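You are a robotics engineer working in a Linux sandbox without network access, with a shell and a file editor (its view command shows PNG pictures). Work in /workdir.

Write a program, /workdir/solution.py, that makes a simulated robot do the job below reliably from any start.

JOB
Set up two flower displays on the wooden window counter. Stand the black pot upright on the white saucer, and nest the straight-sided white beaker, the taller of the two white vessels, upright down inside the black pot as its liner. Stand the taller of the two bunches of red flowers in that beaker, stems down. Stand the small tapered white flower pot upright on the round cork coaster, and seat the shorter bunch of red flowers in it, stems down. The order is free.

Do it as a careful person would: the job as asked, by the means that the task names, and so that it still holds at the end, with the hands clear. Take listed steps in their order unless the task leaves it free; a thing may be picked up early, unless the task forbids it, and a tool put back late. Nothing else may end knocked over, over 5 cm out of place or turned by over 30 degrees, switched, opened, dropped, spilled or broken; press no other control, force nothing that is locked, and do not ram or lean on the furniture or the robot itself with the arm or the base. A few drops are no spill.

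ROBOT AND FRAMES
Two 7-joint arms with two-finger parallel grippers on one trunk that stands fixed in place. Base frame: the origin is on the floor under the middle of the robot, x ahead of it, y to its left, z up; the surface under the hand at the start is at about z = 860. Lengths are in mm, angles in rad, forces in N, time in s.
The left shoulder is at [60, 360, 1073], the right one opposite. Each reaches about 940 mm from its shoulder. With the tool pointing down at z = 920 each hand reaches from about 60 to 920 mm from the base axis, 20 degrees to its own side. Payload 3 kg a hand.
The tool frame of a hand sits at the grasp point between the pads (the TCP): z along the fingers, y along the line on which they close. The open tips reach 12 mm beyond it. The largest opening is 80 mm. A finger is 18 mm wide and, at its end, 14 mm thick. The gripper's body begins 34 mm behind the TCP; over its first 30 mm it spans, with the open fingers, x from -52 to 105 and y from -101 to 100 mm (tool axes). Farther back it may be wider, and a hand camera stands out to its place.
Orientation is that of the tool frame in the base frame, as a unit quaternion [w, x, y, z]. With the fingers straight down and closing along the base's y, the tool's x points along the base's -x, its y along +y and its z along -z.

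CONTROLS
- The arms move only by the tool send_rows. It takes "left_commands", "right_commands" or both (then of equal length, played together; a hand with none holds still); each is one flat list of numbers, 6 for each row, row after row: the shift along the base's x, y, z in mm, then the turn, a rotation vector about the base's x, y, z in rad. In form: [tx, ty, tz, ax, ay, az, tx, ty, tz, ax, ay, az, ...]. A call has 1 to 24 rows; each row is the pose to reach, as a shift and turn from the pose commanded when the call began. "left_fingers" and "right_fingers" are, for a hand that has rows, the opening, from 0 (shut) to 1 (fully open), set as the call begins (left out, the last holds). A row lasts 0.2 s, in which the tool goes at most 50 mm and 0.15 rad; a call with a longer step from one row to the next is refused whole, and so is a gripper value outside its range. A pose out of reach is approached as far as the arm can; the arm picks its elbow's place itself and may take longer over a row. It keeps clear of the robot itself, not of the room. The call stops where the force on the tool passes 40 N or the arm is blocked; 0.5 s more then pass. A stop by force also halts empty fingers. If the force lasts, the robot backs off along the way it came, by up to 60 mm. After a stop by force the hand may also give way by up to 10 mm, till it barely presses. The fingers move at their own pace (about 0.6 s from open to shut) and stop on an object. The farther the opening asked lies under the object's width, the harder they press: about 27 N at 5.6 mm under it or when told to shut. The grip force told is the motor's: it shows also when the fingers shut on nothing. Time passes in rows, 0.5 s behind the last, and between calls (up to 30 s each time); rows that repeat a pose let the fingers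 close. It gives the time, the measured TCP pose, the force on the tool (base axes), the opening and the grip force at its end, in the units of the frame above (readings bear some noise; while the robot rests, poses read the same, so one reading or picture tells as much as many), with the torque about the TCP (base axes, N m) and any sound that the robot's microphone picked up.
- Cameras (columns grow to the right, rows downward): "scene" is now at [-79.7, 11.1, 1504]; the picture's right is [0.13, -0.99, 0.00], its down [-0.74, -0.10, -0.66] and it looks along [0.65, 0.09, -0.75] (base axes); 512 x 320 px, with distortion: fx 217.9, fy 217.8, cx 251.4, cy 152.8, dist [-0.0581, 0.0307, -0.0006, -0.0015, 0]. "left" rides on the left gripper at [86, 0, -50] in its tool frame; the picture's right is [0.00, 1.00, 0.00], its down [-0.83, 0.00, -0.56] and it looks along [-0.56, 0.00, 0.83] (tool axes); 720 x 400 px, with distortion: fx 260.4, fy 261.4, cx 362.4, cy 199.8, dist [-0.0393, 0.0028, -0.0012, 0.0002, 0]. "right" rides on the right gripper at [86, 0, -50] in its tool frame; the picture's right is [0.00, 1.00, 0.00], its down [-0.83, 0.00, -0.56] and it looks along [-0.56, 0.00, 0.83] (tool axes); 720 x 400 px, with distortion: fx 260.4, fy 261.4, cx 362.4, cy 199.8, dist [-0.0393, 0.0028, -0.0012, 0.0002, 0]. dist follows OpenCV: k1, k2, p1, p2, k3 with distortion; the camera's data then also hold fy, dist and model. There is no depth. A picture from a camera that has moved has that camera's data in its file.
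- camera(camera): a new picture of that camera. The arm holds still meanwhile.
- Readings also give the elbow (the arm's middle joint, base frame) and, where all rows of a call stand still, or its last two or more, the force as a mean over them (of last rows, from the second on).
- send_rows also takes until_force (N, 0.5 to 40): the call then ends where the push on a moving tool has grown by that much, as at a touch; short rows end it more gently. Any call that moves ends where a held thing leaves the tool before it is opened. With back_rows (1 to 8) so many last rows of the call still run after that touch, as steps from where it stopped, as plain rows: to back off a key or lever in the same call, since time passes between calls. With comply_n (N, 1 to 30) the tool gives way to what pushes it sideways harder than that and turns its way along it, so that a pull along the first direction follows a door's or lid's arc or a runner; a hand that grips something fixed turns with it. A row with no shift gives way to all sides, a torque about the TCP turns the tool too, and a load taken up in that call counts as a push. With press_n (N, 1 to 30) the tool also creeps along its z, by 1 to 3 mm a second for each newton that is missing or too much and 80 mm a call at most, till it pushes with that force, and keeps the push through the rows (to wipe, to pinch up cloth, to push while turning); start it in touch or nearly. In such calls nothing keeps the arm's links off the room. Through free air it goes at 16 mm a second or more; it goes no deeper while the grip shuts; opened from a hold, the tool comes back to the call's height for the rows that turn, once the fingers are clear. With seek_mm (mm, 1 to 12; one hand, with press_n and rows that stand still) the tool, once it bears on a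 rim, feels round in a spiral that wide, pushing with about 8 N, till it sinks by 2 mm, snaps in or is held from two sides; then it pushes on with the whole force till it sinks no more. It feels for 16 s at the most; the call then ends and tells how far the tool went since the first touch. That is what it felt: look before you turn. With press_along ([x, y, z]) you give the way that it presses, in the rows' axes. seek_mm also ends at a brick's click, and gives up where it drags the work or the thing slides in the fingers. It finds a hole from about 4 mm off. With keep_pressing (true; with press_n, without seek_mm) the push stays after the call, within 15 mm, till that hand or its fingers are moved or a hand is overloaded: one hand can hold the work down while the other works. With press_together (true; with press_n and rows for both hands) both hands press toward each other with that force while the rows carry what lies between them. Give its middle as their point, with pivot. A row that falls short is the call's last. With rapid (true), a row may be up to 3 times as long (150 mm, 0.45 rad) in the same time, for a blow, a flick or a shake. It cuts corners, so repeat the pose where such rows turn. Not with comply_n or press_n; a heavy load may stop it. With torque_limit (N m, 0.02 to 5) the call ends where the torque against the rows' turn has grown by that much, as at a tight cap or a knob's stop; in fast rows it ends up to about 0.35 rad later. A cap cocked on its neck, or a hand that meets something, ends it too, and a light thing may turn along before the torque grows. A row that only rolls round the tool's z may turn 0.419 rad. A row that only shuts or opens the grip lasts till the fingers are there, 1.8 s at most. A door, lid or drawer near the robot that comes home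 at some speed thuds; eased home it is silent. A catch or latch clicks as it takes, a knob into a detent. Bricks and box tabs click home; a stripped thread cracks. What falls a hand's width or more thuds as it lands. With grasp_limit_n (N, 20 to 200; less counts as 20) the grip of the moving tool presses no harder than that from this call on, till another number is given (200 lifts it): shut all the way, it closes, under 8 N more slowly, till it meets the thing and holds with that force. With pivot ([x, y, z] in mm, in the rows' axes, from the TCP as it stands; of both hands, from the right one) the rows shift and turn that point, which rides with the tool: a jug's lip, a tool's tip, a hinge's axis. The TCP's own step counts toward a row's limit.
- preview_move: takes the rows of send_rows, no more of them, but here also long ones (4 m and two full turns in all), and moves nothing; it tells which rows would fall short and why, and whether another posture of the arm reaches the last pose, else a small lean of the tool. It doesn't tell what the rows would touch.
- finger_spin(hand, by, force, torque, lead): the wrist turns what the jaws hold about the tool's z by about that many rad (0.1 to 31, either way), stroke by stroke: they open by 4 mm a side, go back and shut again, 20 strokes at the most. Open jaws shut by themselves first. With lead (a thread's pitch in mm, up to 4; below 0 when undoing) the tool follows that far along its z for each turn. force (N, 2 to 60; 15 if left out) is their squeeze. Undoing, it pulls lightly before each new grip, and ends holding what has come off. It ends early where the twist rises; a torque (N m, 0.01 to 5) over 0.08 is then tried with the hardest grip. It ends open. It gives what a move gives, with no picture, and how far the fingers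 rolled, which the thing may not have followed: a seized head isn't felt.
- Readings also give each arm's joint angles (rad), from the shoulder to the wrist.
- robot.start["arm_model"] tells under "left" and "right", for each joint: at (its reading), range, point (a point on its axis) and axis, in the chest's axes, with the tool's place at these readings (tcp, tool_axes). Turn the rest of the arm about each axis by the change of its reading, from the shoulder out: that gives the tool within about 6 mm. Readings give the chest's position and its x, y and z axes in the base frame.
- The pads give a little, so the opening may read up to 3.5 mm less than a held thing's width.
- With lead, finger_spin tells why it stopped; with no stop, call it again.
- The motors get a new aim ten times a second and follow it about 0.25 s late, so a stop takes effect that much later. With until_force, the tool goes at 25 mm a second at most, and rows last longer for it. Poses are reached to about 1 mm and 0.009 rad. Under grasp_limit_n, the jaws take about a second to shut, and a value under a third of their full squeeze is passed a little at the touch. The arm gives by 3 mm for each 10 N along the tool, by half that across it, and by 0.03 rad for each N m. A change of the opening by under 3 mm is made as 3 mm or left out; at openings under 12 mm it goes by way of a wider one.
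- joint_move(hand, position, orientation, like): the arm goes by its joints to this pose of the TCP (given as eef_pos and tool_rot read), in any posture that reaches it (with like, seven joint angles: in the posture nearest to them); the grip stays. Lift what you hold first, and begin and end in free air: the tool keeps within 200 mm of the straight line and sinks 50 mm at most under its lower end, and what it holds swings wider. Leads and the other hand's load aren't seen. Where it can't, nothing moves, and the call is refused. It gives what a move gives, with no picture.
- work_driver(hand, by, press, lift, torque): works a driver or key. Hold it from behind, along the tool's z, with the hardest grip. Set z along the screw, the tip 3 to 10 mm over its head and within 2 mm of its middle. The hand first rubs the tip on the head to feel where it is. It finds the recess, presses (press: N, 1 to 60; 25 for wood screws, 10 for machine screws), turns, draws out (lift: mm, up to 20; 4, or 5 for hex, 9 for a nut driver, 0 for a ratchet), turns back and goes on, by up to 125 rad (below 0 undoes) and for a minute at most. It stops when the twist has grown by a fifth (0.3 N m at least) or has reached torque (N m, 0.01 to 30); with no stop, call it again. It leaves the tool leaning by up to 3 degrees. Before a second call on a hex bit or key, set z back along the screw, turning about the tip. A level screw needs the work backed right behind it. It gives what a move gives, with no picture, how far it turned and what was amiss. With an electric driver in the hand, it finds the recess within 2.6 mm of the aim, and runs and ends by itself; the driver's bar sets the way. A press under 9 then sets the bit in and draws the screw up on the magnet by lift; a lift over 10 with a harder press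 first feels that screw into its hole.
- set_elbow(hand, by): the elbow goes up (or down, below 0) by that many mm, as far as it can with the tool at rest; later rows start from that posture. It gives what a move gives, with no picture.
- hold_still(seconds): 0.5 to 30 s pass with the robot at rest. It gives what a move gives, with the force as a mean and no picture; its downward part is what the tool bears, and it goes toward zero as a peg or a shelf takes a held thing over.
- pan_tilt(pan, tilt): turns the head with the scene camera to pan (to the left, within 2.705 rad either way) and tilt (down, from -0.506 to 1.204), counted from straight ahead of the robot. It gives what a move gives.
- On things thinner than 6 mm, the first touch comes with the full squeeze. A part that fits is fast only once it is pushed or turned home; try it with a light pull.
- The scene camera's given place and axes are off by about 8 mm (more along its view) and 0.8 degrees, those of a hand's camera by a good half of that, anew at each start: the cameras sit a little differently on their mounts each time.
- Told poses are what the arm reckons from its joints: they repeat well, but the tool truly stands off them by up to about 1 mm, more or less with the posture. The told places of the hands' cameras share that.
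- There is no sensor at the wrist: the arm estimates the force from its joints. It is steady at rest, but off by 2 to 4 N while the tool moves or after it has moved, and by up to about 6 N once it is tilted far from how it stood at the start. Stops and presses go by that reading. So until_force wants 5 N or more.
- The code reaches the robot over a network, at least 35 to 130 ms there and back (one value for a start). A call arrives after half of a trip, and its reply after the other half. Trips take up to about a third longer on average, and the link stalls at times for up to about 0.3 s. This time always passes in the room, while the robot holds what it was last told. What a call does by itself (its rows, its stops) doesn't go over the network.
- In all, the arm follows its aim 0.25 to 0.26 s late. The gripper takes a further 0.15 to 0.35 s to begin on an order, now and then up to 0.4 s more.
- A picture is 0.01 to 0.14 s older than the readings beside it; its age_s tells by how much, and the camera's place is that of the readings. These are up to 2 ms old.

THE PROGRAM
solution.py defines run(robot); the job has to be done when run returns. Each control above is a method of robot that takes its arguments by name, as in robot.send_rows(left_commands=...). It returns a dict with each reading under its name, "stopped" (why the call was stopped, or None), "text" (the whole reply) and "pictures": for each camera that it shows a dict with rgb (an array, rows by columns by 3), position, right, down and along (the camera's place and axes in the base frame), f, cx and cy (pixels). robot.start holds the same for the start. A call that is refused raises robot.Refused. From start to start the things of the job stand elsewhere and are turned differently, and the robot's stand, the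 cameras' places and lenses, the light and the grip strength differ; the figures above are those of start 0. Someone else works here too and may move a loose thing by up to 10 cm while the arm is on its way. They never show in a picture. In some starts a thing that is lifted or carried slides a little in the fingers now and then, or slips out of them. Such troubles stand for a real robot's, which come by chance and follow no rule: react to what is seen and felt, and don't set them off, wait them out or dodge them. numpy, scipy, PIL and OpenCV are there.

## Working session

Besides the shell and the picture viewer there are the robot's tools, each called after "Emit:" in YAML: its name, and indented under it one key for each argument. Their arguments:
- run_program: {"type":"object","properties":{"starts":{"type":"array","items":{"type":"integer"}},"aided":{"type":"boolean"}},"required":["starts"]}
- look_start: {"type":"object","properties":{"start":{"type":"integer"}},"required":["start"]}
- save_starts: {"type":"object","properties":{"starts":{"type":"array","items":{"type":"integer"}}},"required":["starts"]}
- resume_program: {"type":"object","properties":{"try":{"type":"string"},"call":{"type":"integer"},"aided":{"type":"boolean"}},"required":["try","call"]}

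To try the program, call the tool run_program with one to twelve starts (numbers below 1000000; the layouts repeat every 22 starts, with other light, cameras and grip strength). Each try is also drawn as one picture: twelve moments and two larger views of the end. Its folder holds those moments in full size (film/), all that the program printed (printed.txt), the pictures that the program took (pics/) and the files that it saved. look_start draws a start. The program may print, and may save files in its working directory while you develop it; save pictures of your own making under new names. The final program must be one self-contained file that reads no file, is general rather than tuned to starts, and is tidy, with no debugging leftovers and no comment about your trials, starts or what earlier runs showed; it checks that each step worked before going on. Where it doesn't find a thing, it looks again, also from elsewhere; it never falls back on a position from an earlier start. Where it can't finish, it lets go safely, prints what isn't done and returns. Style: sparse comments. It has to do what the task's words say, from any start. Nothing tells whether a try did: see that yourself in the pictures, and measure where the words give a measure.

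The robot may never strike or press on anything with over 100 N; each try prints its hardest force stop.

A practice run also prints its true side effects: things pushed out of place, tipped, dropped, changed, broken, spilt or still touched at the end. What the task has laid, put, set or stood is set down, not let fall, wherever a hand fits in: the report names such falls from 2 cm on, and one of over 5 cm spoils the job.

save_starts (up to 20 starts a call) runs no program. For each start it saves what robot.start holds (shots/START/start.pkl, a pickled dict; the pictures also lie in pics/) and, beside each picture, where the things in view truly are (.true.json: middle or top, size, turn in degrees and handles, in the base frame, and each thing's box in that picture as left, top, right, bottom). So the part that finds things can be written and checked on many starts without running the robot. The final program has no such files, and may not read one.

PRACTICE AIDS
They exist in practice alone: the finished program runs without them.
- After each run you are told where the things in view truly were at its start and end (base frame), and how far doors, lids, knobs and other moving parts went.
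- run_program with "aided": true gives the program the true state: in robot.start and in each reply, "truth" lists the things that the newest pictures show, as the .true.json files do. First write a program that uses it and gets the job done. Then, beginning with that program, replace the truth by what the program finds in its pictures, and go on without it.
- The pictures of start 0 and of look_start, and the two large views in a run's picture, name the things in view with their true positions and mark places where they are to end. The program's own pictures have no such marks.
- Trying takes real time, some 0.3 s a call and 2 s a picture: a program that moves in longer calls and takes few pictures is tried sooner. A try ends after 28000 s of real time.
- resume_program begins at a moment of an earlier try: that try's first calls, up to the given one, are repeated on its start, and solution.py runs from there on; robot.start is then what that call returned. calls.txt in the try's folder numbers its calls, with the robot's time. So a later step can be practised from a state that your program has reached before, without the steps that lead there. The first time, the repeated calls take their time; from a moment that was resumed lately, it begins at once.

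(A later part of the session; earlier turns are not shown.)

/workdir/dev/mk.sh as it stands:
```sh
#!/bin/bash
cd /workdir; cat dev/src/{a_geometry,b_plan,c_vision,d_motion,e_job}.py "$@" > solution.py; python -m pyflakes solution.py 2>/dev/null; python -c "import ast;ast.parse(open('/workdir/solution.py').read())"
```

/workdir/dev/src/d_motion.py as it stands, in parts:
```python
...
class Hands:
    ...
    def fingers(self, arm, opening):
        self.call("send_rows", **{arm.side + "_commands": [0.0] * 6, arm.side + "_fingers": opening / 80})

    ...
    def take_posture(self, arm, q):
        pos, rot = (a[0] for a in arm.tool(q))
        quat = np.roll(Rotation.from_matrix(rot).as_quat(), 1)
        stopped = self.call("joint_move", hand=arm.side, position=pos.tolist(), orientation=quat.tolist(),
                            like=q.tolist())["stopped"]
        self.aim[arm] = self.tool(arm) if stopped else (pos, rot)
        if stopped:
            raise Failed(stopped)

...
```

Emit:
run_program:
  starts: [1000,1001,1002,1003,1004,1005,1006,1007,1008,1009,1010,1011]

```text
start 1000: the program ran to its end; ended at 292 s after 209 calls; force stops 0; side effects: none; picture: runs/027_start1000/film.png
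truly, at the start (base frame, mm): flower pot middle [579.0, 231.0, 903.0], turned -52.0 degrees; saucer middle [546.0, -79.0, 870.0], turned -40.0 degrees; beaker middle [542.0, 111.0, 895.0], turned 17.0 degrees; flowers yellow pot top [579.0, 231.0, 865.0], turned -52.0 degrees; bunch of flowers middle [738.0, -178.0, 945.0], turned -21.0 degrees; shelf cup top [542.0, 111.0, 864.0], turned 17.0 degrees; flower pot middle [499.0, -236.0, 888.0], turned -75.0 degrees; coaster middle [410.0, 118.0, 863.0], turned 40.0 degrees; bunch of flowers middle [937.0, 96.0, 910.0], turned 130.0 degrees; flowers red pot top [499.0, -236.0, 865.0], turned -75.0 degrees
truly, at the end (base frame, mm): flower pot middle [549.0, -78.0, 909.0], turned -66.0 degrees; saucer middle [546.0, -79.0, 870.0], turned -40.0 degrees; beaker middle [547.0, -79.0, 906.0], turned 3.0 degrees; bunch of flowers middle [551.0, -76.0, 960.0], turned -56.0 degrees; flower pot middle [410.0, 118.0, 894.0], turned -28.0 degrees; coaster middle [410.0, 118.0, 863.0], turned 40.0 degrees; bunch of flowers middle [411.0, 119.0, 920.0], turned 4.0 degrees; flowers red pot top [410.0, 118.0, 871.0], turned -28.0 degrees
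Both flower displays are set up.

start 1001: the program ran to its end; ended at 288 s after 204 calls; force stops 0; side effects: none; picture: runs/027_start1001/film.png
truly, at the start (base frame, mm): flower pot middle [445.0, -146.0, 903.0], turned 82.0 degrees; saucer middle [611.0, -16.0, 870.0], turned -99.0 degrees; beaker middle [743.0, 201.0, 895.0], turned 79.0 degrees; flowers yellow pot top [445.0, -146.0, 865.0], turned 82.0 degrees; bunch of flowers middle [868.0, -200.0, 945.0], turned -100.0 degrees; shelf cup top [743.0, 201.0, 864.0], turned 79.0 degrees; flower pot middle [559.0, -226.0, 888.0], turned -136.0 degrees; coaster middle [356.0, 86.0, 863.0], turned 9.0 degrees; bunch of flowers middle [813.0, 57.0, 910.0], turned 78.0 degrees; flowers red pot top [559.0, -226.0, 865.0], turned -136.0 degrees
truly, at the end (base frame, mm): flower pot middle [613.0, -17.0, 909.0], turned 87.0 degrees; saucer middle [611.0, -16.0, 870.0], turned -99.0 degrees; beaker middle [612.0, -17.0, 906.0], turned 50.0 degrees; bunch of flowers middle [611.0, -8.0, 962.0], turned -24.0 degrees; shelf cup top [612.0, -17.0, 875.0], turned 50.0 degrees; flower pot middle [357.0, 85.0, 894.0], turned -107.0 degrees; coaster middle [356.0, 86.0, 863.0], turned 9.0 degrees; bunch of flowers middle [356.0, 85.0, 920.0], turned 16.0 degrees; flowers red pot top [357.0, 85.0, 871.0], turned -107.0 degrees
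Both flower displays are set up.

start 1002: the program ran to its end; ended at 331 s after 231 calls; force stops 0; side effects: none; picture: runs/027_start1002/film.png
truly, at the start (base frame, mm): flower pot middle [726.0, 120.0, 903.0], turned -112.0 degrees; saucer middle [773.0, -215.0, 870.0], turned -165.0 degrees; beaker middle [751.0, -5.0, 895.0], turned -45.0 degrees; flowers yellow pot top [726.0, 120.0, 865.0], turned -112.0 degrees; bunch of flowers middle [957.0, -235.0, 945.0], turned 109.0 degrees; shelf cup top [751.0, -5.0, 864.0], turned -45.0 degrees; flower pot middle [750.0, -399.0, 888.0], turned -90.0 degrees; coaster middle [471.0, -142.0, 863.0], turned 54.0 degrees; bunch of flowers middle [855.0, 103.0, 910.0], turned -159.0 degrees; flowers red pot top [750.0, -399.0, 865.0], turned -90.0 degrees
truly, at the end (base frame, mm): flower pot middle [775.0, -217.0, 909.0], turned -159.0 degrees; saucer middle [773.0, -215.0, 870.0], turned -165.0 degrees; beaker middle [775.0, -217.0, 906.0], turned -60.0 degrees; bunch of flowers middle [777.0, -215.0, 960.0], turned 51.0 degrees; flower pot middle [471.0, -142.0, 894.0], turned -60.0 degrees; coaster middle [471.0, -142.0, 863.0], turned 54.0 degrees; bunch of flowers middle [471.0, -144.0, 920.0], turned -162.0 degrees; flowers red pot top [471.0, -142.0, 871.0], turned -60.0 degrees
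Both flower displays are set up.

start 1003: the program ran to its end; ended at 299 s after 211 calls; force stops 0; side effects: none; picture: runs/027_start1003/film.png
truly, at the start (base frame, mm): flower pot middle [449.0, 83.0, 903.0], turned -5.0 degrees; saucer middle [599.0, -198.0, 870.0], turned -159.0 degrees; beaker middle [635.0, -32.0, 895.0], turned 19.0 degrees; flowers yellow pot top [449.0, 83.0, 865.0], turned -5.0 degrees; bunch of flowers middle [938.0, -119.0, 945.0], turned -26.0 degrees; shelf cup top [635.0, -32.0, 864.0], turned 19.0 degrees; flower pot middle [360.0, -391.0, 888.0], turned -145.0 degrees; coaster middle [346.0, -79.0, 863.0], turned 178.0 degrees; bunch of flowers middle [777.0, -138.0, 910.0], turned 113.0 degrees; flowers red pot top [360.0, -391.0, 865.0], turned -145.0 degrees
truly, at the end (base frame, mm): flower pot middle [598.0, -199.0, 909.0], turned -44.0 degrees; saucer middle [599.0, -198.0, 870.0], turned -159.0 degrees; beaker middle [600.0, -200.0, 906.0], turned 10.0 degrees; bunch of flowers middle [597.0, -204.0, 960.0], turned 2.0 degrees; flower pot middle [346.0, -77.0, 894.0], turned -160.0 degrees; coaster middle [346.0, -79.0, 863.0], turned 178.0 degrees; bunch of flowers middle [346.0, -75.0, 920.0], turned 118.0 degrees; flowers red pot top [346.0, -77.0, 871.0], turned -160.0 degrees
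Looking again: things have moved
Both flower displays are set up.

start 1004: the program ran to its end; ended at 358 s after 263 calls; force stops 1, the hardest at 40 N; side effects: none; picture: runs/027_start1004/film.png
truly, at the start (base frame, mm): flower pot middle [410.0, 164.0, 903.0], turned 58.0 degrees; saucer middle [556.0, -72.0, 870.0], turned -167.0 degrees; beaker middle [718.0, 229.0, 895.0], turned 11.0 degrees; bunch of flowers middle [849.0, -92.0, 945.0], turned -12.0 degrees; shelf cup top [718.0, 229.0, 864.0], turned 11.0 degrees; flower pot middle [692.0, -111.0, 888.0], turned -88.0 degrees; coaster middle [401.0, -50.0, 863.0], turned -90.0 degrees; bunch of flowers middle [833.0, 33.0, 910.0], turned 78.0 degrees; flowers red pot top [692.0, -111.0, 865.0], turned -88.0 degrees
truly, at the end (base frame, mm): flower pot middle [559.0, -73.0, 909.0], turned 42.0 degrees; saucer middle [556.0, -72.0, 870.0], turned -167.0 degrees; beaker middle [558.0, -72.0, 906.0], turned -23.0 degrees; bunch of flowers middle [555.0, -77.0, 962.0], turned -90.0 degrees; flower pot middle [401.0, -50.0, 894.0], turned -87.0 degrees; coaster middle [401.0, -50.0, 863.0], turned -90.0 degrees; bunch of flowers middle [403.0, -52.0, 920.0], turned 0.0 degrees; flowers red pot top [401.0, -50.0, 871.0], turned -87.0 degrees
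Looking again: things have moved
Looking again: the beaker isn't seen standing in its place
Both flower displays are set up.

start 1005: the program ran to its end; ended at 346 s after 234 calls; force stops 0; side effects: none; picture: runs/027_start1005/film.png
truly, at the start (base frame, mm): flower pot middle [433.0, 237.0, 903.0], turned 61.0 degrees; saucer middle [747.0, -148.0, 870.0], turned -130.0 degrees; beaker middle [643.0, 253.0, 895.0], turned -180.0 degrees; flowers yellow pot top [433.0, 237.0, 865.0], turned 61.0 degrees; bunch of flowers middle [938.0, -119.0, 945.0], turned 50.0 degrees; shelf cup top [643.0, 253.0, 864.0], turned -180.0 degrees; flower pot middle [540.0, -49.0, 888.0], turned -53.0 degrees; coaster middle [400.0, -134.0, 863.0], turned 43.0 degrees; bunch of flowers middle [873.0, 145.0, 910.0], turned -128.0 degrees; flowers red pot top [540.0, -49.0, 865.0], turned -53.0 degrees
truly, at the end (base frame, mm): flower pot middle [749.0, -149.0, 909.0], turned 12.0 degrees; saucer middle [747.0, -148.0, 870.0], turned -130.0 degrees; beaker middle [748.0, -149.0, 906.0], turned 151.0 degrees; flowers yellow pot top [749.0, -149.0, 871.0], turned 12.0 degrees; bunch of flowers middle [746.0, -149.0, 960.0], turned 176.0 degrees; flower pot middle [400.0, -135.0, 894.0], turned -53.0 degrees; coaster middle [400.0, -134.0, 863.0], turned 43.0 degrees; bunch of flowers middle [399.0, -135.0, 920.0], turned 153.0 degrees; flowers red pot top [400.0, -135.0, 871.0], turned -53.0 degrees
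Both flower displays are set up.

start 1006: the program ran to its end; ended at 292 s after 200 calls; force stops 0; side effects: none; picture: runs/027_start1006/film.png
truly, at the start (base frame, mm): flower pot middle [369.0, 72.0, 903.0], turned 109.0 degrees; saucer middle [593.0, -404.0, 870.0], turned -118.0 degrees; beaker middle [673.0, 71.0, 895.0], turned 50.0 degrees; flowers yellow pot top [369.0, 72.0, 865.0], turned 109.0 degrees; bunch of flowers middle [933.0, -299.0, 945.0], turned -148.0 degrees; shelf cup top [673.0, 71.0, 864.0], turned 50.0 degrees; flower pot middle [440.0, -410.0, 888.0], turned 75.0 degrees; coaster middle [447.0, -191.0, 863.0], turned 0.0 degrees; bunch of flowers middle [843.0, -2.0, 910.0], turned -15.0 degrees; flowers red pot top [440.0, -410.0, 865.0], turned 75.0 degrees
truly, at the end (base frame, mm): flower pot middle [597.0, -406.0, 909.0], turned 26.0 degrees; saucer middle [593.0, -404.0, 870.0], turned -118.0 degrees; beaker middle [597.0, -406.0, 906.0], turned 21.0 degrees; flowers yellow pot top [597.0, -406.0, 871.0], turned 26.0 degrees; bunch of flowers middle [595.0, -400.0, 960.0], turned 141.0 degrees; shelf cup top [597.0, -406.0, 875.0], turned 21.0 degrees; flower pot middle [448.0, -191.0, 894.0], turned 90.0 degrees; coaster middle [447.0, -191.0, 863.0], turned 0.0 degrees; bunch of flowers middle [449.0, -191.0, 920.0], turned -64.0 degrees; flowers red pot top [448.0, -191.0, 871.0], turned 90.0 degrees
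Both flower displays are set up.

start 1007: the program ran to its end; ended at 322 s after 230 calls; force stops 0; side effects: none; picture: runs/027_start1007/film.png
truly, at the start (base frame, mm): flower pot middle [468.0, 21.0, 903.0], turned 10.0 degrees; saucer middle [729.0, -191.0, 870.0], turned -87.0 degrees; beaker middle [906.0, 72.0, 895.0], turned 103.0 degrees; flowers yellow pot top [468.0, 21.0, 865.0], turned 10.0 degrees; bunch of flowers middle [898.0, -246.0, 945.0], turned 127.0 degrees; shelf cup top [906.0, 72.0, 864.0], turned 103.0 degrees; flower pot middle [597.0, -247.0, 888.0], turned -4.0 degrees; coaster middle [419.0, -217.0, 863.0], turned 74.0 degrees; bunch of flowers middle [891.0, 166.0, 910.0], turned 14.0 degrees; flowers red pot top [597.0, -247.0, 865.0], turned -4.0 degrees
truly, at the end (base frame, mm): flower pot middle [730.0, -192.0, 909.0], turned -24.0 degrees; saucer middle [729.0, -191.0, 870.0], turned -87.0 degrees; beaker middle [729.0, -195.0, 906.0], turned 105.0 degrees; bunch of flowers middle [731.0, -192.0, 960.0], turned -159.0 degrees; flower pot middle [419.0, -217.0, 894.0], turned 10.0 degrees; coaster middle [419.0, -217.0, 863.0], turned 74.0 degrees; bunch of flowers middle [419.0, -217.0, 920.0], turned -35.0 degrees; flowers red pot top [419.0, -217.0, 871.0], turned 10.0 degrees
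Both flower displays are set up.

start 1008: the program ran to its end; ended at 363 s after 235 calls; force stops 0; side effects: none; picture: runs/027_start1008/film.png
truly, at the start (base frame, mm): flower pot middle [607.0, -118.0, 903.0], turned -102.0 degrees; saucer middle [901.0, -151.0, 870.0], turned -158.0 degrees; beaker middle [647.0, 101.0, 895.0], turned -141.0 degrees; bunch of flowers middle [880.0, -317.0, 945.0], turned -168.0 degrees; shelf cup top [647.0, 101.0, 864.0], turned -141.0 degrees; flower pot middle [735.0, -257.0, 888.0], turned -56.0 degrees; coaster middle [460.0, -189.0, 863.0], turned 15.0 degrees; bunch of flowers middle [900.0, 81.0, 910.0], turned -131.0 degrees; flowers red pot top [735.0, -257.0, 865.0], turned -56.0 degrees
truly, at the end (base frame, mm): flower pot middle [900.0, -152.0, 909.0], turned -147.0 degrees; saucer middle [901.0, -151.0, 870.0], turned -158.0 degrees; beaker middle [901.0, -155.0, 906.0], turned 165.0 degrees; flowers yellow pot top [900.0, -152.0, 871.0], turned -147.0 degrees; bunch of flowers middle [905.0, -147.0, 962.0], turned -143.0 degrees; flower pot middle [459.0, -190.0, 894.0], turned -42.0 degrees; coaster middle [460.0, -189.0, 863.0], turned 15.0 degrees; bunch of flowers middle [457.0, -191.0, 920.0], turned 150.0 degrees; flowers red pot top [459.0, -190.0, 871.0], turned -42.0 degrees
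Both flower displays are set up.

start 1009: the program ran to its end; ended at 329 s after 243 calls; force stops 0; side effects: none; picture: runs/027_start1009/film.png
truly, at the start (base frame, mm): flower pot middle [506.0, -257.0, 903.0], turned 63.0 degrees; saucer middle [699.0, -341.0, 870.0], turned 107.0 degrees; beaker middle [630.0, -107.0, 895.0], turned 47.0 degrees; flowers yellow pot top [506.0, -257.0, 865.0], turned 63.0 degrees; bunch of flowers middle [850.0, -461.0, 945.0], turned -90.0 degrees; shelf cup top [630.0, -107.0, 864.0], turned 47.0 degrees; flower pot middle [650.0, -540.0, 888.0], turned -90.0 degrees; coaster middle [364.0, -181.0, 863.0], turned -7.0 degrees; bunch of flowers middle [929.0, -274.0, 910.0], turned 104.0 degrees; flowers red pot top [650.0, -540.0, 865.0], turned -90.0 degrees
truly, at the end (base frame, mm): flower pot middle [700.0, -342.0, 909.0], turned 37.0 degrees; saucer middle [699.0, -341.0, 870.0], turned 107.0 degrees; beaker middle [699.0, -343.0, 906.0], turned 24.0 degrees; bunch of flowers middle [693.0, -338.0, 962.0], turned -35.0 degrees; flower pot middle [366.0, -181.0, 894.0], turned -44.0 degrees; coaster middle [364.0, -181.0, 863.0], turned -7.0 degrees; bunch of flowers middle [368.0, -180.0, 920.0], turned 55.0 degrees; flowers red pot top [366.0, -181.0, 871.0], turned -44.0 degrees
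Looking again: things have moved
Looking again: the short bunch needs another grasp
Looking again: the short bunch needs another grasp
Both flower displays are set up.

start 1010: the program ran to its end; ended at 286 s after 204 calls; force stops 0; side effects: none; picture: runs/027_start1010/film.png
truly, at the start (base frame, mm): flower pot middle [465.0, -36.0, 903.0], turned -159.0 degrees; saucer middle [546.0, -200.0, 870.0], turned -90.0 degrees; beaker middle [754.0, -144.0, 895.0], turned 178.0 degrees; flowers yellow pot top [465.0, -36.0, 865.0], turned -159.0 degrees; bunch of flowers middle [987.0, -302.0, 945.0], turned 114.0 degrees; shelf cup top [754.0, -144.0, 864.0], turned 178.0 degrees; flower pot middle [781.0, -387.0, 888.0], turned -176.0 degrees; coaster middle [378.0, -314.0, 863.0], turned 103.0 degrees; bunch of flowers middle [775.0, 81.0, 910.0], turned 17.0 degrees; flowers red pot top [781.0, -387.0, 865.0], turned -176.0 degrees
truly, at the end (base frame, mm): flower pot middle [548.0, -199.0, 909.0], turned -179.0 degrees; saucer middle [546.0, -200.0, 870.0], turned -90.0 degrees; beaker middle [547.0, -203.0, 906.0], turned 172.0 degrees; bunch of flowers middle [540.0, -196.0, 962.0], turned -154.0 degrees; flower pot middle [377.0, -315.0, 894.0], turned 171.0 degrees; coaster middle [378.0, -314.0, 863.0], turned 103.0 degrees; bunch of flowers middle [378.0, -314.0, 920.0], turned -27.0 degrees; flowers red pot top [377.0, -315.0, 871.0], turned 171.0 degrees
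Both flower displays are set up.

start 1011: the program ran to its end; ended at 328 s after 230 calls; force stops 0; side effects: none; picture: runs/027_start1011/film.png
truly, at the start (base frame, mm): flower pot middle [511.0, 73.0, 903.0], turned -150.0 degrees; saucer middle [733.0, -184.0, 870.0], turned 78.0 degrees; beaker middle [662.0, 178.0, 895.0], turned -36.0 degrees; flowers yellow pot top [511.0, 73.0, 865.0], turned -150.0 degrees; bunch of flowers middle [970.0, -205.0, 945.0], turned -161.0 degrees; shelf cup top [662.0, 178.0, 864.0], turned -36.0 degrees; flower pot middle [714.0, -313.0, 888.0], turned -89.0 degrees; coaster middle [550.0, -250.0, 863.0], turned 177.0 degrees; bunch of flowers middle [838.0, 72.0, 910.0], turned -92.0 degrees; flowers red pot top [714.0, -313.0, 865.0], turned -89.0 degrees
truly, at the end (base frame, mm): flower pot middle [733.0, -184.0, 909.0], turned 168.0 degrees; saucer middle [733.0, -184.0, 870.0], turned 78.0 degrees; beaker middle [734.0, -185.0, 906.0], turned -71.0 degrees; bunch of flowers middle [731.0, -180.0, 960.0], turned 87.0 degrees; flower pot middle [550.0, -250.0, 894.0], turned -87.0 degrees; coaster middle [550.0, -250.0, 863.0], turned 177.0 degrees; bunch of flowers middle [551.0, -251.0, 920.0], turned -125.0 degrees; flowers red pot top [550.0, -250.0, 871.0], turned -87.0 degrees
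Looking again: stopped in row 16 (right hand): the force on the tool changed by as much as was asked; the commanded pose now lies on the row's line, as far along as the tool got
Both flower displays are set up.
```

```bash
cd /workdir && cp solution.py dev/solution_027.py && cp -r dev/src dev/src_v027 && dev/mk.sh dev/spy.py
```

```text
(no output)
```

Emit:
run_program:
  starts: [1004,1011,1009]
  aided: true

```text
start 1004: the program ran to its end; ended at 286 s after 204 calls; force stops 0; side effects: none; picture: runs/028_start1004/film.png
truly, at the start (base frame, mm): flower pot middle [410.0, 164.0, 903.0], turned 58.0 degrees; saucer middle [556.0, -72.0, 870.0], turned -167.0 degrees; beaker middle [718.0, 229.0, 895.0], turned 11.0 degrees; bunch of flowers middle [849.0, -92.0, 945.0], turned -12.0 degrees; shelf cup top [718.0, 229.0, 864.0], turned 11.0 degrees; flower pot middle [692.0, -111.0, 888.0], turned -88.0 degrees; coaster middle [401.0, -50.0, 863.0], turned -90.0 degrees; bunch of flowers middle [833.0, 33.0, 910.0], turned 78.0 degrees; flowers red pot top [692.0, -111.0, 865.0], turned -88.0 degrees
truly, at the end (base frame, mm): flower pot middle [559.0, -74.0, 909.0], turned 63.0 degrees; saucer middle [556.0, -72.0, 870.0], turned -167.0 degrees; beaker middle [558.0, -74.0, 906.0], turned -23.0 degrees; bunch of flowers middle [550.0, -81.0, 962.0], turned -90.0 degrees; flower pot middle [400.0, -51.0, 894.0], turned -88.0 degrees; coaster middle [401.0, -50.0, 863.0], turned -90.0 degrees; bunch of flowers middle [401.0, -51.0, 920.0], turned -1.0 degrees; flowers red pot top [400.0, -51.0, 871.0], turned -88.0 degrees

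start 1011: the program ran to its end; ended at 330 s after 241 calls; force stops 0; side effects: none; picture: runs/028_start1011/film.png
truly, at the start (base frame, mm): flower pot middle [511.0, 73.0, 903.0], turned -150.0 degrees; saucer middle [733.0, -184.0, 870.0], turned 78.0 degrees; beaker middle [662.0, 178.0, 895.0], turned -36.0 degrees; flowers yellow pot top [511.0, 73.0, 865.0], turned -150.0 degrees; bunch of flowers middle [970.0, -205.0, 945.0], turned -161.0 degrees; shelf cup top [662.0, 178.0, 864.0], turned -36.0 degrees; flower pot middle [714.0, -313.0, 888.0], turned -89.0 degrees; coaster middle [550.0, -250.0, 863.0], turned 177.0 degrees; bunch of flowers middle [838.0, 72.0, 910.0], turned -92.0 degrees; flowers red pot top [714.0, -313.0, 865.0], turned -89.0 degrees
truly, at the end (base frame, mm): flower pot middle [733.0, -185.0, 909.0], turned 165.0 degrees; saucer middle [733.0, -184.0, 870.0], turned 78.0 degrees; beaker middle [734.0, -182.0, 906.0], turned -69.0 degrees; bunch of flowers middle [738.0, -189.0, 962.0], turned 87.0 degrees; flower pot middle [551.0, -249.0, 894.0], turned -88.0 degrees; coaster middle [550.0, -250.0, 863.0], turned 177.0 degrees; bunch of flowers middle [550.0, -249.0, 920.0], turned -137.0 degrees; flowers red pot top [551.0, -249.0, 871.0], turned -88.0 degrees

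start 1009: the program ran to its end; ended at 316 s after 230 calls; force stops 0; side effects: none; picture: runs/028_start1009/film.png
truly, at the start (base frame, mm): flower pot middle [506.0, -257.0, 903.0], turned 63.0 degrees; saucer middle [699.0, -341.0, 870.0], turned 107.0 degrees; beaker middle [630.0, -107.0, 895.0], turned 47.0 degrees; flowers yellow pot top [506.0, -257.0, 865.0], turned 63.0 degrees; bunch of flowers middle [850.0, -461.0, 945.0], turned -90.0 degrees; shelf cup top [630.0, -107.0, 864.0], turned 47.0 degrees; flower pot middle [650.0, -540.0, 888.0], turned -90.0 degrees; coaster middle [364.0, -181.0, 863.0], turned -7.0 degrees; bunch of flowers middle [929.0, -274.0, 910.0], turned 104.0 degrees; flowers red pot top [650.0, -540.0, 865.0], turned -90.0 degrees
truly, at the end (base frame, mm): flower pot middle [699.0, -341.0, 909.0], turned 40.0 degrees; saucer middle [699.0, -341.0, 870.0], turned 107.0 degrees; beaker middle [698.0, -343.0, 906.0], turned 23.0 degrees; flowers yellow pot top [699.0, -341.0, 871.0], turned 40.0 degrees; bunch of flowers middle [692.0, -337.0, 962.0], turned -34.0 degrees; flower pot middle [363.0, -181.0, 894.0], turned -45.0 degrees; coaster middle [364.0, -181.0, 863.0], turned -8.0 degrees; bunch of flowers middle [363.0, -181.0, 920.0], turned 98.0 degrees; flowers red pot top [363.0, -181.0, 871.0], turned -45.0 degrees
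```

```bash
cd /workdir && ls runs/027_start1004/pics | grep -v json | tr '\n' ' '; echo; awk '$2>60&&$2<260{printf "%s:%s:%s ", $1,$2,$4}' runs/027_start1004/calls.txt | sed 's/joint_move/J/g;s/send_rows/R/g;s/camera/C/g' | fold -w 220; echo; grep -v 'joint_move$\|send_rows$\|camera$' runs/027_start1004/calls.txt; ls runs/027_start1004/film; grep -h '!!\|Looking' runs/028_*/log.txt | cut -c1-200
```

```text
000_left.png 000_right.png 000_scene.png 001_scene.png 002_left.png 003_right.png 009_scene.png 014_left.png 017_left.png 024_left.png 029_left.png 037_right.png 041_right.png 044_right.png 049_right.png 053_right.png 055_right.png 058_right.png 061_right.png 069_right.png 070_left.png 072_right.png 073_left.png 081_right.png 082_left.png 089_left.png 093_left.png 096_left.png 097_scene.png 103_left.png 105_left.png 108_left.png 111_left.png 116_left.png 117_right.png 119_left.png 120_right.png 127_left.png 128_right.png 134_left.png 136_left.png 138_left.png 142_left.png 147_left.png 148_right.png 151_left.png 152_right.png 158_left.png 159_right.png 161_left.png 162_right.png 171_left.png 172_right.png 177_right.png 180_right.png 181_scene.png 189_left.png 191_left.png 193_left.png 197_left.png 202_left.png 203_right.png 205_left.png 206_right.png 214_left.png 215_right.png 224_left.png 226_left.png 228_left.png 232_left.png 239_left.png 240_right.png 242_left.png 243_right.png 250_left.png 251_right.png 259_left.png 261_left.png 263_left.png 266_left.png 274_left.png 275_right.png 277_left.png 278_right.png 286_left.png 287_right.png 292_left.png 295_left.png 296_scene.png 
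42:65.5:R 43:67.6:J 44:67.7:C 45:68.5:R 46:68.6:C 47:73.0:R 48:73.2:C 49:74.9:R 50:76.7:R 51:76.8:C 52:78.9:J 53:79.9:J 54:81.6:J 55:83.3:J 56:84.9:J 57:85.0:C 58:85.1:C 59:86.0:R 60:86.1:C 61:86.2:C 62:87.0:R 63:89.4:R 
64:92.1:R 65:93.3:R 66:97.2:R 67:97.2:C 68:97.3:C 69:99.6:J 70:101.3:J 71:102.7:R 72:104.4:J 73:106.1:J 74:106.2:C 75:108.0:J 76:109.6:R 77:109.7:C 78:111.6:J 79:113.5:J 80:113.6:C 81:113.7:C 82:117.6:R 83:119.2:J 84:120
.9:J 85:122.5:J 86:122.6:C 87:123.5:R 88:123.6:C 89:127.6:R 90:127.7:C 91:128.9:R 92:130.7:R 93:130.8:C 94:133.0:J 95:134.8:J 96:136.6:J 97:136.6:C 98:136.7:C 99:137.6:R 100:137.7:C 101:137.8:C 102:138.8:R 103:141.1:R 10
4:143.9:R 105:145.3:R 106:148.5:R 107:148.6:C 108:148.7:C 109:150.8:J 110:152.5:J 111:153.7:R 112:154.9:J 113:155.0:C 114:155.9:R 115:155.9:C 116:160.0:R 117:160.1:C 118:161.2:R 119:163.0:R 120:163.1:C 121:164.4:J 122:16
5.4:J 123:167.1:J 124:168.6:J 125:168.7:C 126:168.8:C 127:170.1:R 128:170.1:C 129:170.2:C 130:171.9:J 131:173.4:J 132:174.4:J 133:176.1:J 134:177.7:J 135:177.7:C 136:177.8:C 137:178.7:R 138:178.8:C 139:178.9:C 140:179.8:
R 141:185.2:R 142:187.3:R 143:190.1:R 144:191.3:R 145:194.5:R 146:194.6:C 147:194.7:C 148:197.9:J 149:200.0:J 150:201.9:J 151:202.0:C 152:204.0:J 153:205.8:J 154:205.9:C 155:206.0:C 156:210.7:J 157:212.4:J 158:214.0:J 15
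9:215.5:R 160:218.1:J 161:220.0:J 162:220.1:C 163:221.7:R 164:221.8:C 165:225.8:R 166:225.9:C 167:231.5:R 168:233.3:R 169:233.4:C 170:235.6:J 171:237.3:J 172:239.0:J 173:240.5:J 174:240.6:C 175:240.7:C 176:241.6:R 177:24
1.7:C 178:241.8:C 179:242.7:R 180:248.1:R 181:249.7:R 182:252.4:R 183:253.8:R 184:257.3:R 185:257.4:C 186:257.5:C 187:259.3:J 
00_0s.png
01_14s.png
02_31s.png
03_66s.png
04_92s.png
05_114s.png
06_135s.png
07_170s.png
08_206s.png
09_262s.png
10_309s.png
11_358s.png
   !!MOVED tall bunch [557.0, -75.0, 971.0] [550.0, -81.0, 962.0] tilt 11 send_rows 269.1
   !!MOVED black pot [506.0, -257.0, 903.0] [478.0, -186.0, 903.0] tilt 0 joint_move 103.8
Looking again: things have moved
Looking again: the short bunch needs another grasp
   !!MOVED tall bunch [701.0, -342.0, 970.0] [692.0, -337.0, 962.0] tilt 10 send_rows 293.6
   !!MOVED black pot [511.0, 73.0, 903.0] [455.0, 48.0, 903.0] tilt 0 joint_move 100.3
Looking again: things have moved
   !!MOVED tall bunch [738.0, -179.0, 968.0] [738.0, -189.0, 962.0] tilt 9 send_rows 312.6
```

View /workdir/runs/027_start1004/film.png

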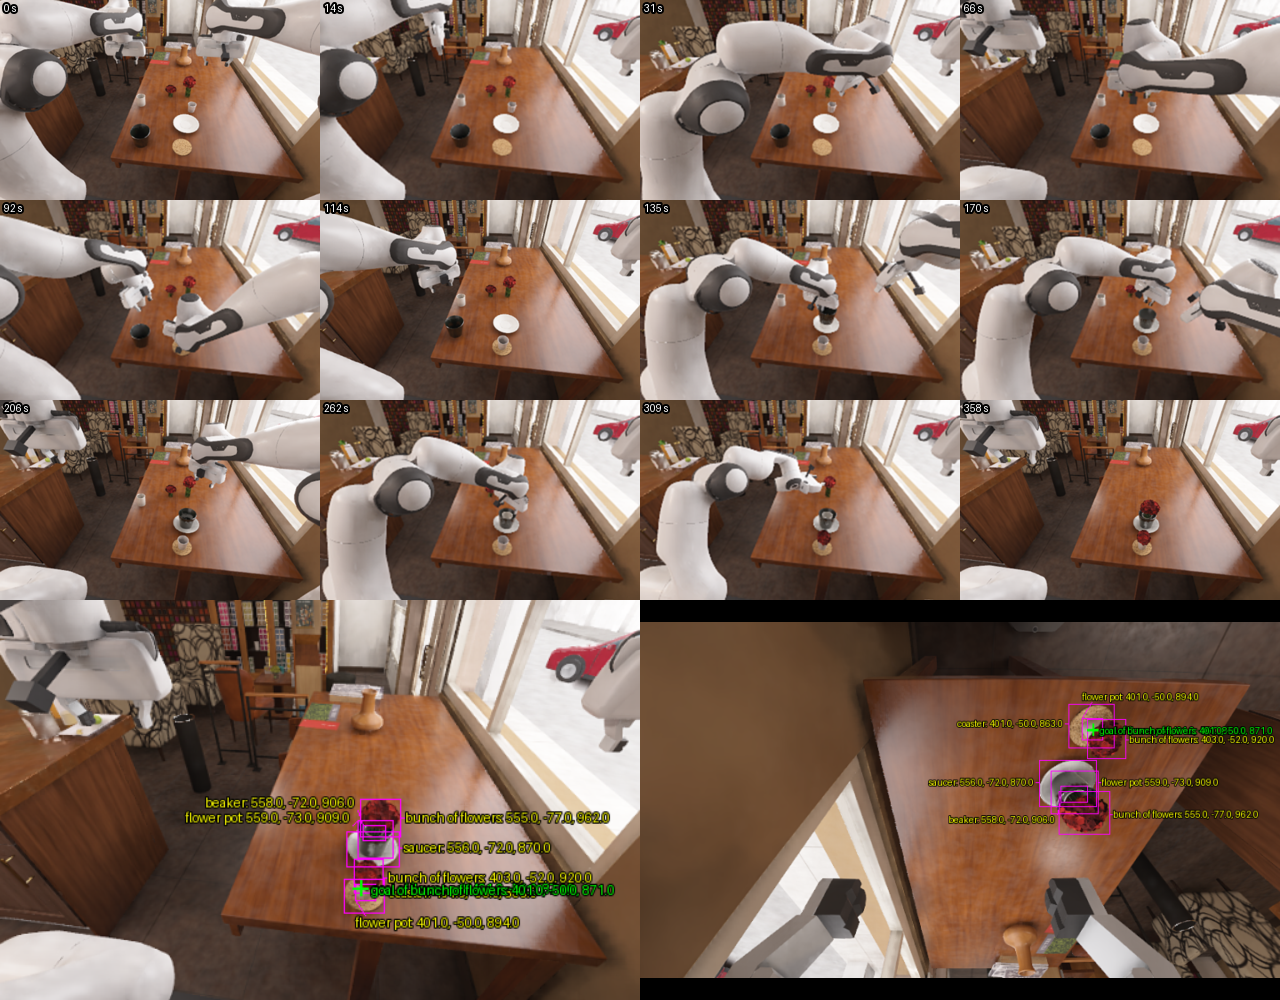

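```bash
cd /workdir && python - <<'E'
from PIL import Image,ImageDraw
n='127_left 128_right 134_left 136_left 138_left 142_left 147_left 148_right 151_left 152_right 158_left 159_right 171_left 172_right 177_right'.split()
im=Image.new('RGB',(3*540,5*300))
for i,f in enumerate(n):
    p=Image.open(f'runs/027_start1004/pics/{f}.png').resize((540,300)); ImageDraw.Draw(p).text((4,4),f,fill='yellow'); im.paste(p,((i%3)*540,(i//3)*300))
im.save('dev/m.png')
E
```

```text
(no output)
```

View /workdir/dev/m.png

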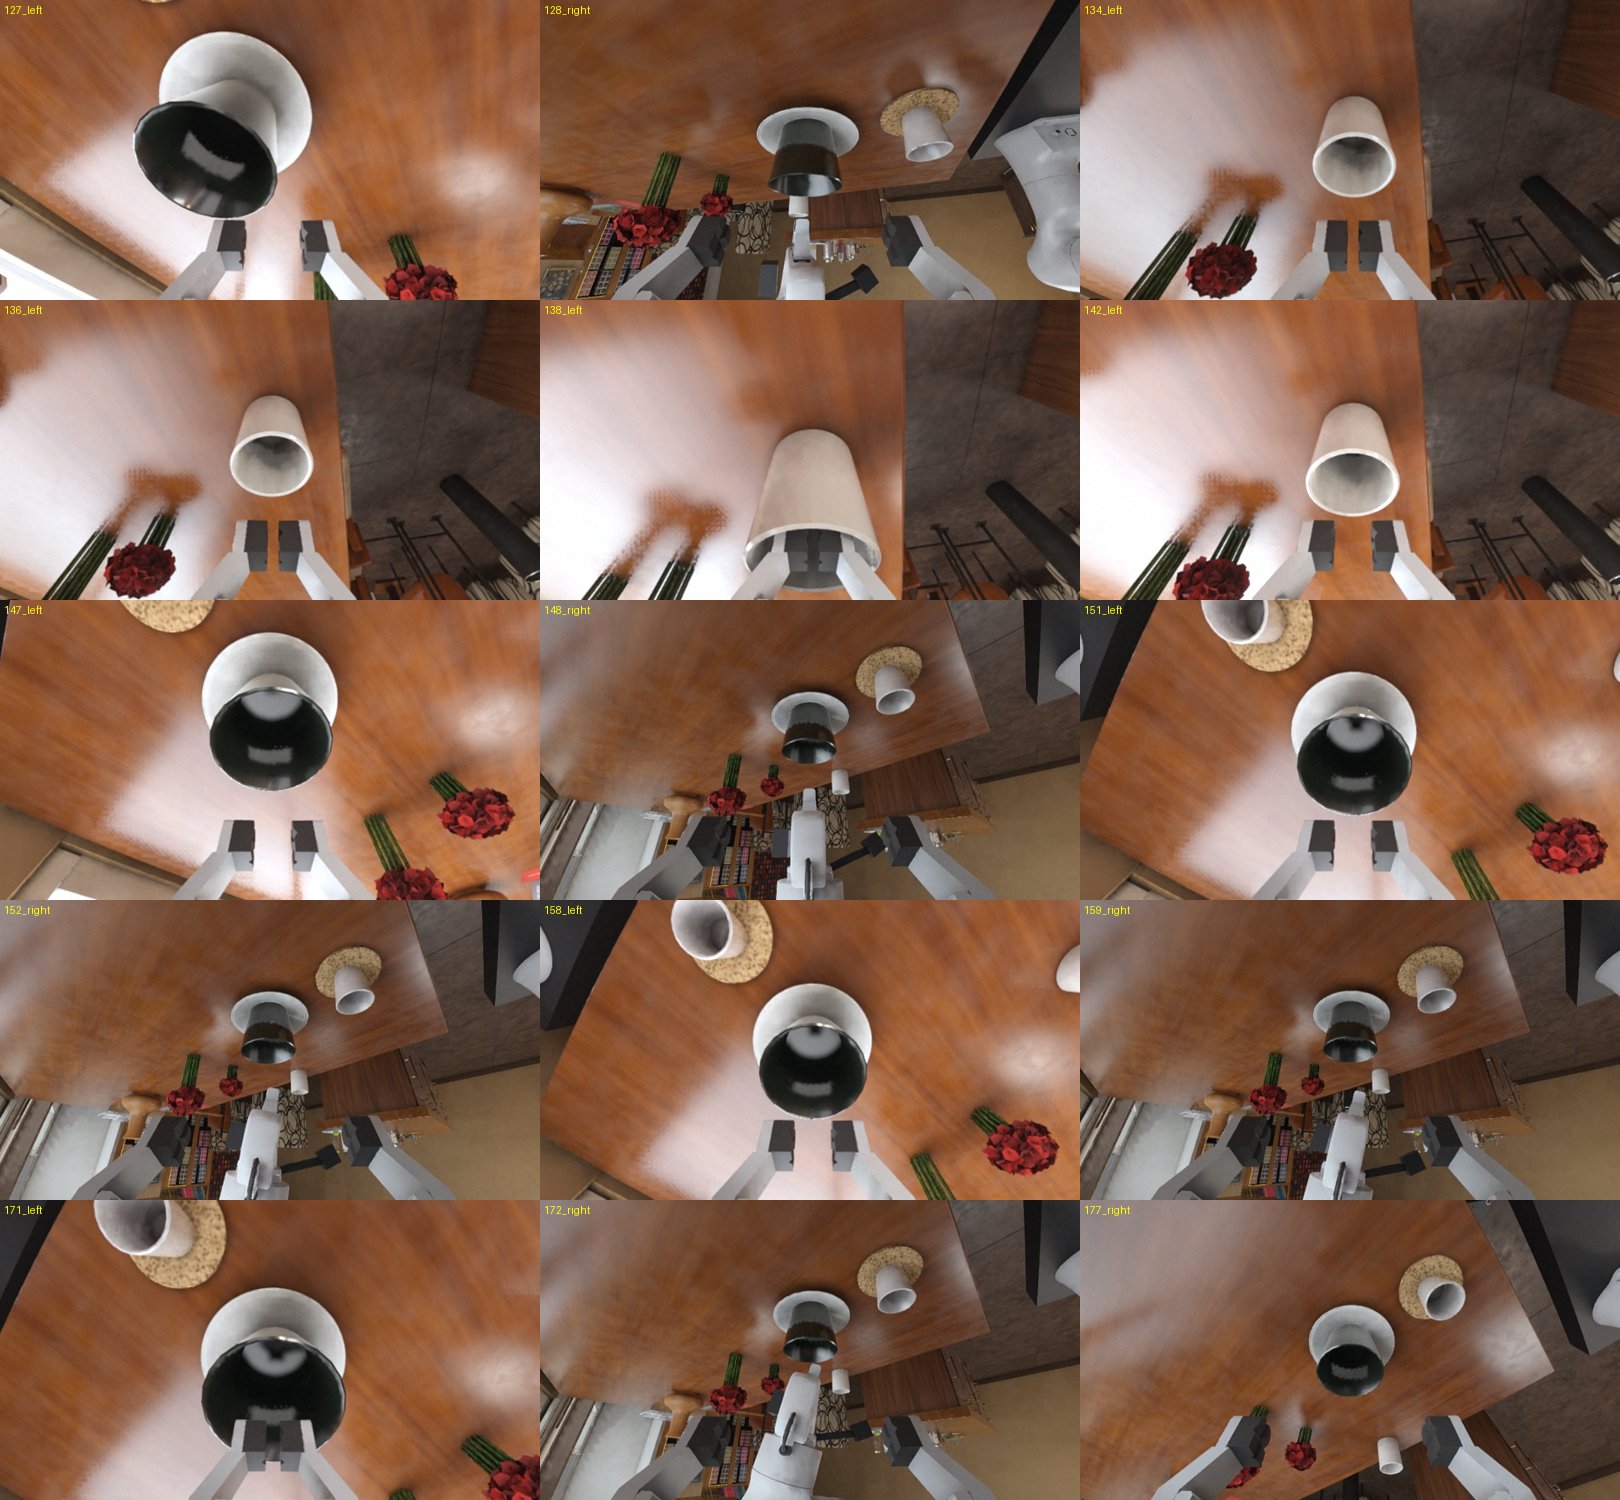

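```bash
cd /workdir && cat > solution.py <<'E'
def run(robot):
    print(robot.start['text']); print(robot.start.get('stopped'))
    print([t for t in robot.start.get('truth',[]) if t.get('name')=='beaker'])
E
```

```text
(no output)
```

Emit:
resume_program:
  try: "027_start1004"
  call: 116
  aided: true

```text
start 1004: the program ran to its end; ended at 160 s after 0 calls; force stops 0; side effects: none; picture: runs/029_start1004/film.png
truly, at the start (base frame, mm): flower pot middle [410.0, 164.0, 903.0], turned 58.0 degrees; saucer middle [556.0, -72.0, 870.0], turned -167.0 degrees; beaker middle [718.0, 229.0, 895.0], turned 11.0 degrees; bunch of flowers middle [849.0, -92.0, 945.0], turned -12.0 degrees; shelf cup top [718.0, 229.0, 864.0], turned 11.0 degrees; flower pot middle [692.0, -111.0, 888.0], turned -88.0 degrees; coaster middle [401.0, -50.0, 863.0], turned -90.0 degrees; bunch of flowers middle [833.0, 33.0, 910.0], turned 78.0 degrees; flowers red pot top [692.0, -111.0, 865.0], turned -88.0 degrees
truly, at the end (base frame, mm): flower pot middle [559.0, -73.0, 909.0], turned 42.0 degrees; saucer middle [556.0, -72.0, 870.0], turned -167.0 degrees; beaker middle [718.0, 229.0, 895.0], turned 11.0 degrees; flowers yellow pot top [559.0, -73.0, 871.0], turned 42.0 degrees; bunch of flowers middle [849.0, -92.0, 945.0], turned -12.0 degrees; shelf cup top [718.0, 229.0, 864.0], turned 11.0 degrees; flower pot middle [401.0, -50.0, 894.0], turned -87.0 degrees; coaster middle [401.0, -50.0, 863.0], turned -90.0 degrees; bunch of flowers middle [833.0, 33.0, 910.0], turned 78.0 degrees; flowers red pot top [401.0, -50.0, 871.0], turned -87.0 degrees
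clock: 160.0
left_eef_pos: [719.8, 228.9, 923.6]
left_tool_rot: [0.0, 0.13, 0.991, 0.001]
left_wrist_force: [1.7, 0.9, 1.4]
left_moment: [0.13, 0.32, 0.1]
left_gripper_width: 5.5
left_finger_force: 0.0
left_joint angles: [0.138, 0.536, 0.066, 1.702, -0.045, 0.906, -0.038]
left_elbow: [289.0, 323.0, 1303.1]
right_eef_pos: [301.6, -360.1, 1356.7]
right_tool_rot: [0.022, -0.002, 1.0, 0.0]
right_wrist_force: [-0.3, 0.1, 0.3]
right_moment: [0.13, 0.0, 0.06]
right_gripper_width: 79.8
right_finger_force: 0.0
right_joint angles: [0.003, -0.85, -0.002, 2.049, -0.002, 1.899, -0.002]
right_elbow: [-122.9, -361.0, 1342.9]
left joints allow a turn about the tool's z of: [4.014, -2.269]
chest position: [-0.1, -0.0, 1073.1]
chest axes: [[1.0, 0.0, 0.0], [0.0, 1.0, 0.0], [0.0, 0.0, 1.0]]
head pan, tilt: [0.124, 0.637]
None
[{'name': 'beaker', 'centre': [718.0, 229.0, 895.0], 'size': [58.0, 58.0, 70.0], 'yaw': 11.0, 'tilt': 0, 'foot_top_z': [860.0, 930.0]}]
```

Emit:
resume_program:
  try: "027_start1004"
  call: 118
  aided: true

```text
start 1004: the program ran to its end; ended at 161 s after 0 calls; force stops 1, the hardest at 40 N; side effects: shelf cup is still touched; picture: runs/030_start1004/film.png
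truly, at the start (base frame, mm): flower pot middle [410.0, 164.0, 903.0], turned 58.0 degrees; saucer middle [556.0, -72.0, 870.0], turned -167.0 degrees; beaker middle [718.0, 229.0, 895.0], turned 11.0 degrees; bunch of flowers middle [849.0, -92.0, 945.0], turned -12.0 degrees; shelf cup top [718.0, 229.0, 864.0], turned 11.0 degrees; flower pot middle [692.0, -111.0, 888.0], turned -88.0 degrees; coaster middle [401.0, -50.0, 863.0], turned -90.0 degrees; bunch of flowers middle [833.0, 33.0, 910.0], turned 78.0 degrees; flowers red pot top [692.0, -111.0, 865.0], turned -88.0 degrees
truly, at the end (base frame, mm): flower pot middle [559.0, -73.0, 909.0], turned 42.0 degrees; saucer middle [556.0, -72.0, 870.0], turned -167.0 degrees; beaker middle [719.0, 229.0, 895.0], turned 8.0 degrees; bunch of flowers middle [849.0, -92.0, 945.0], turned -12.0 degrees; shelf cup top [719.0, 229.0, 864.0], turned 8.0 degrees; flower pot middle [401.0, -50.0, 894.0], turned -87.0 degrees; coaster middle [401.0, -50.0, 863.0], turned -90.0 degrees; bunch of flowers middle [833.0, 33.0, 910.0], turned 78.0 degrees; flowers red pot top [401.0, -50.0, 871.0], turned -87.0 degrees
clock: 161.2
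left_eef_pos: [720.5, 228.7, 925.7]
left_tool_rot: [0.002, 0.13, 0.991, 0.0]
left_wrist_force: [-1.0, 0.5, 0.2]
left_mean force: [1.12, 0.97, 3.44]
left_moment: [0.0, 0.16, 0.06]
left_gripper_width: 21.2
left_finger_force: 0.1
left_joint angles: [0.138, 0.532, 0.068, 1.702, -0.044, 0.904, -0.04]
left_elbow: [288.1, 322.9, 1303.0]
right_eef_pos: [301.4, -360.1, 1356.7]
right_tool_rot: [0.022, -0.002, 1.0, 0.0]
right_wrist_force: [-1.6, 0.3, 0.2]
right_mean force: [-0.35, 0.03, 0.23]
right_moment: [0.17, -0.1, 0.04]
right_gripper_width: 79.8
right_finger_force: 0.1
right_joint angles: [0.003, -0.85, -0.002, 2.049, -0.002, 1.899, -0.002]
right_elbow: [-122.9, -360.9, 1343.1]
left joints allow a turn about the tool's z of: [4.014, -2.269]
chest position: [-0.1, -0.0, 1073.1]
chest axes: [[1.0, 0.0, 0.0], [0.0, 1.0, 0.0], [0.0, 0.0, 1.0]]
head pan, tilt: [0.124, 0.637]
stops so far: 1, the hardest at 40 N
stopped in row 1 (left hand): the force on the tool passed its limit at 40 N (the readings are from after the stop); the commanded pose is now the measured one
stopped in row 1 (left hand): the force on the tool passed its limit at 40 N (the readings are from after the stop); the commanded pose is now the measured one
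[{'name': 'beaker', 'centre': [719.0, 229.0, 895.0], 'size': [58.0, 58.0, 70.0], 'yaw': 8.0, 'tilt': 0, 'foot_top_z': [860.0, 930.0]}]
```

Emit:
resume_program:
  try: "027_start1004"
  call: 167
  aided: true

```text
start 1004: the program ran to its end; ended at 232 s after 0 calls; force stops 1, the hardest at 40 N; side effects: shelf cup is still touched; picture: runs/031_start1004/film.png
truly, at the start (base frame, mm): flower pot middle [410.0, 164.0, 903.0], turned 58.0 degrees; saucer middle [556.0, -72.0, 870.0], turned -167.0 degrees; beaker middle [718.0, 229.0, 895.0], turned 11.0 degrees; bunch of flowers middle [849.0, -92.0, 945.0], turned -12.0 degrees; shelf cup top [718.0, 229.0, 864.0], turned 11.0 degrees; flower pot middle [692.0, -111.0, 888.0], turned -88.0 degrees; coaster middle [401.0, -50.0, 863.0], turned -90.0 degrees; bunch of flowers middle [833.0, 33.0, 910.0], turned 78.0 degrees; flowers red pot top [692.0, -111.0, 865.0], turned -88.0 degrees
truly, at the end (base frame, mm): flower pot middle [559.0, -73.0, 909.0], turned 42.0 degrees; saucer middle [556.0, -72.0, 870.0], turned -167.0 degrees; beaker middle [721.0, 230.0, 895.0], turned 7.0 degrees; bunch of flowers middle [849.0, -92.0, 945.0], turned -12.0 degrees; shelf cup top [721.0, 230.0, 864.0], turned 7.0 degrees; flower pot middle [401.0, -50.0, 894.0], turned -87.0 degrees; coaster middle [401.0, -50.0, 863.0], turned -90.0 degrees; bunch of flowers middle [833.0, 33.0, 910.0], turned 78.0 degrees; flowers red pot top [401.0, -50.0, 871.0], turned -87.0 degrees
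clock: 231.5
left_eef_pos: [721.4, 229.2, 925.7]
left_tool_rot: [0.001, 0.13, 0.991, 0.0]
left_wrist_force: [-1.3, 0.2, 2.9]
left_mean force: [-1.4, -0.01, 2.77]
left_moment: [0.13, -0.05, 0.03]
left_gripper_width: 22.3
left_finger_force: 0.1
left_joint angles: [0.106, 0.538, 0.103, 1.695, -0.068, 0.911, -0.026]
left_elbow: [290.1, 326.9, 1302.0]
right_eef_pos: [301.2, -359.9, 1356.5]
right_tool_rot: [0.021, -0.001, 1.0, 0.0]
right_wrist_force: [-0.7, -1.1, 0.0]
right_mean force: [-0.64, -0.97, 0.03]
right_moment: [0.17, 0.04, 0.16]
right_gripper_width: 79.8
right_finger_force: 0.1
right_joint angles: [0.003, -0.85, 0.0, 2.051, -0.002, 1.901, 0.0]
right_elbow: [-122.9, -360.9, 1343.1]
left joints allow a turn about the tool's z of: [4.014, -2.269]
chest position: [-0.2, -0.0, 1073.1]
chest axes: [[1.0, 0.0, 0.0001], [0.0, 1.0, 0.0], [-0.0001, 0.0, 1.0]]
head pan, tilt: [0.124, 0.637]
stops so far: 1, the hardest at 40 N
None
[{'name': 'beaker', 'centre': [721.0, 230.0, 895.0], 'size': [58.0, 58.0, 70.0], 'yaw': 7.0, 'tilt': 0, 'foot_top_z': [860.0, 930.0]}]
```

```bash
cd /workdir && cat > solution.py <<'E'
import numpy as np
def run(robot):
    st=[robot.start]; home=np.array(robot.start['left_eef_pos'])
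    def show(tag,r):
        b=[t for t in r.get('truth',[]) if t['name']=='beaker']
        print(tag,'dt %.1f'%(r['clock']-st[0]['clock']),'dpos',(np.array(r['left_eef_pos'])-home).round(1),'w',r['left_gripper_width'],'F',r['left_wrist_force'],r.get('left_mean force'),(r['stopped'] or '')[:90],b and (b[0]['centre'],b[0]['tilt'])); st[0]=r
    def f(w): show('  open %s'%w,robot.send_rows(left_commands=[0.]*6,left_fingers=w/80))
    def to(p,n=3):
        d=p-np.array(st[0]['left_eef_pos']); r=robot.send_rows(left_commands=np.concatenate([np.r_[d*(i+1)/n,0,0,0] for i in range(n)]).tolist()); show('  move',r)
    for name,dz,ws in (('staged',0,(19,23,26,30)),('direct',0,(30,)),('staged2',0,(23.5,30)),('direct+2',2,(30,)),('direct+4',4,(30,)),('staged-2',-2,(19,23,26,30)),('direct-2',-2,(30,))):
        print(name); to(home+[0,0,dz])
        for w in ws: f(w)
        to(np.array(st[0]['left_eef_pos'])+[0,0,15]); show('  pic',robot.camera(camera='left')); to(np.array(st[0]['left_eef_pos'])-[0,0,14.5]); f(6)
E
```

```text
(no output)
```

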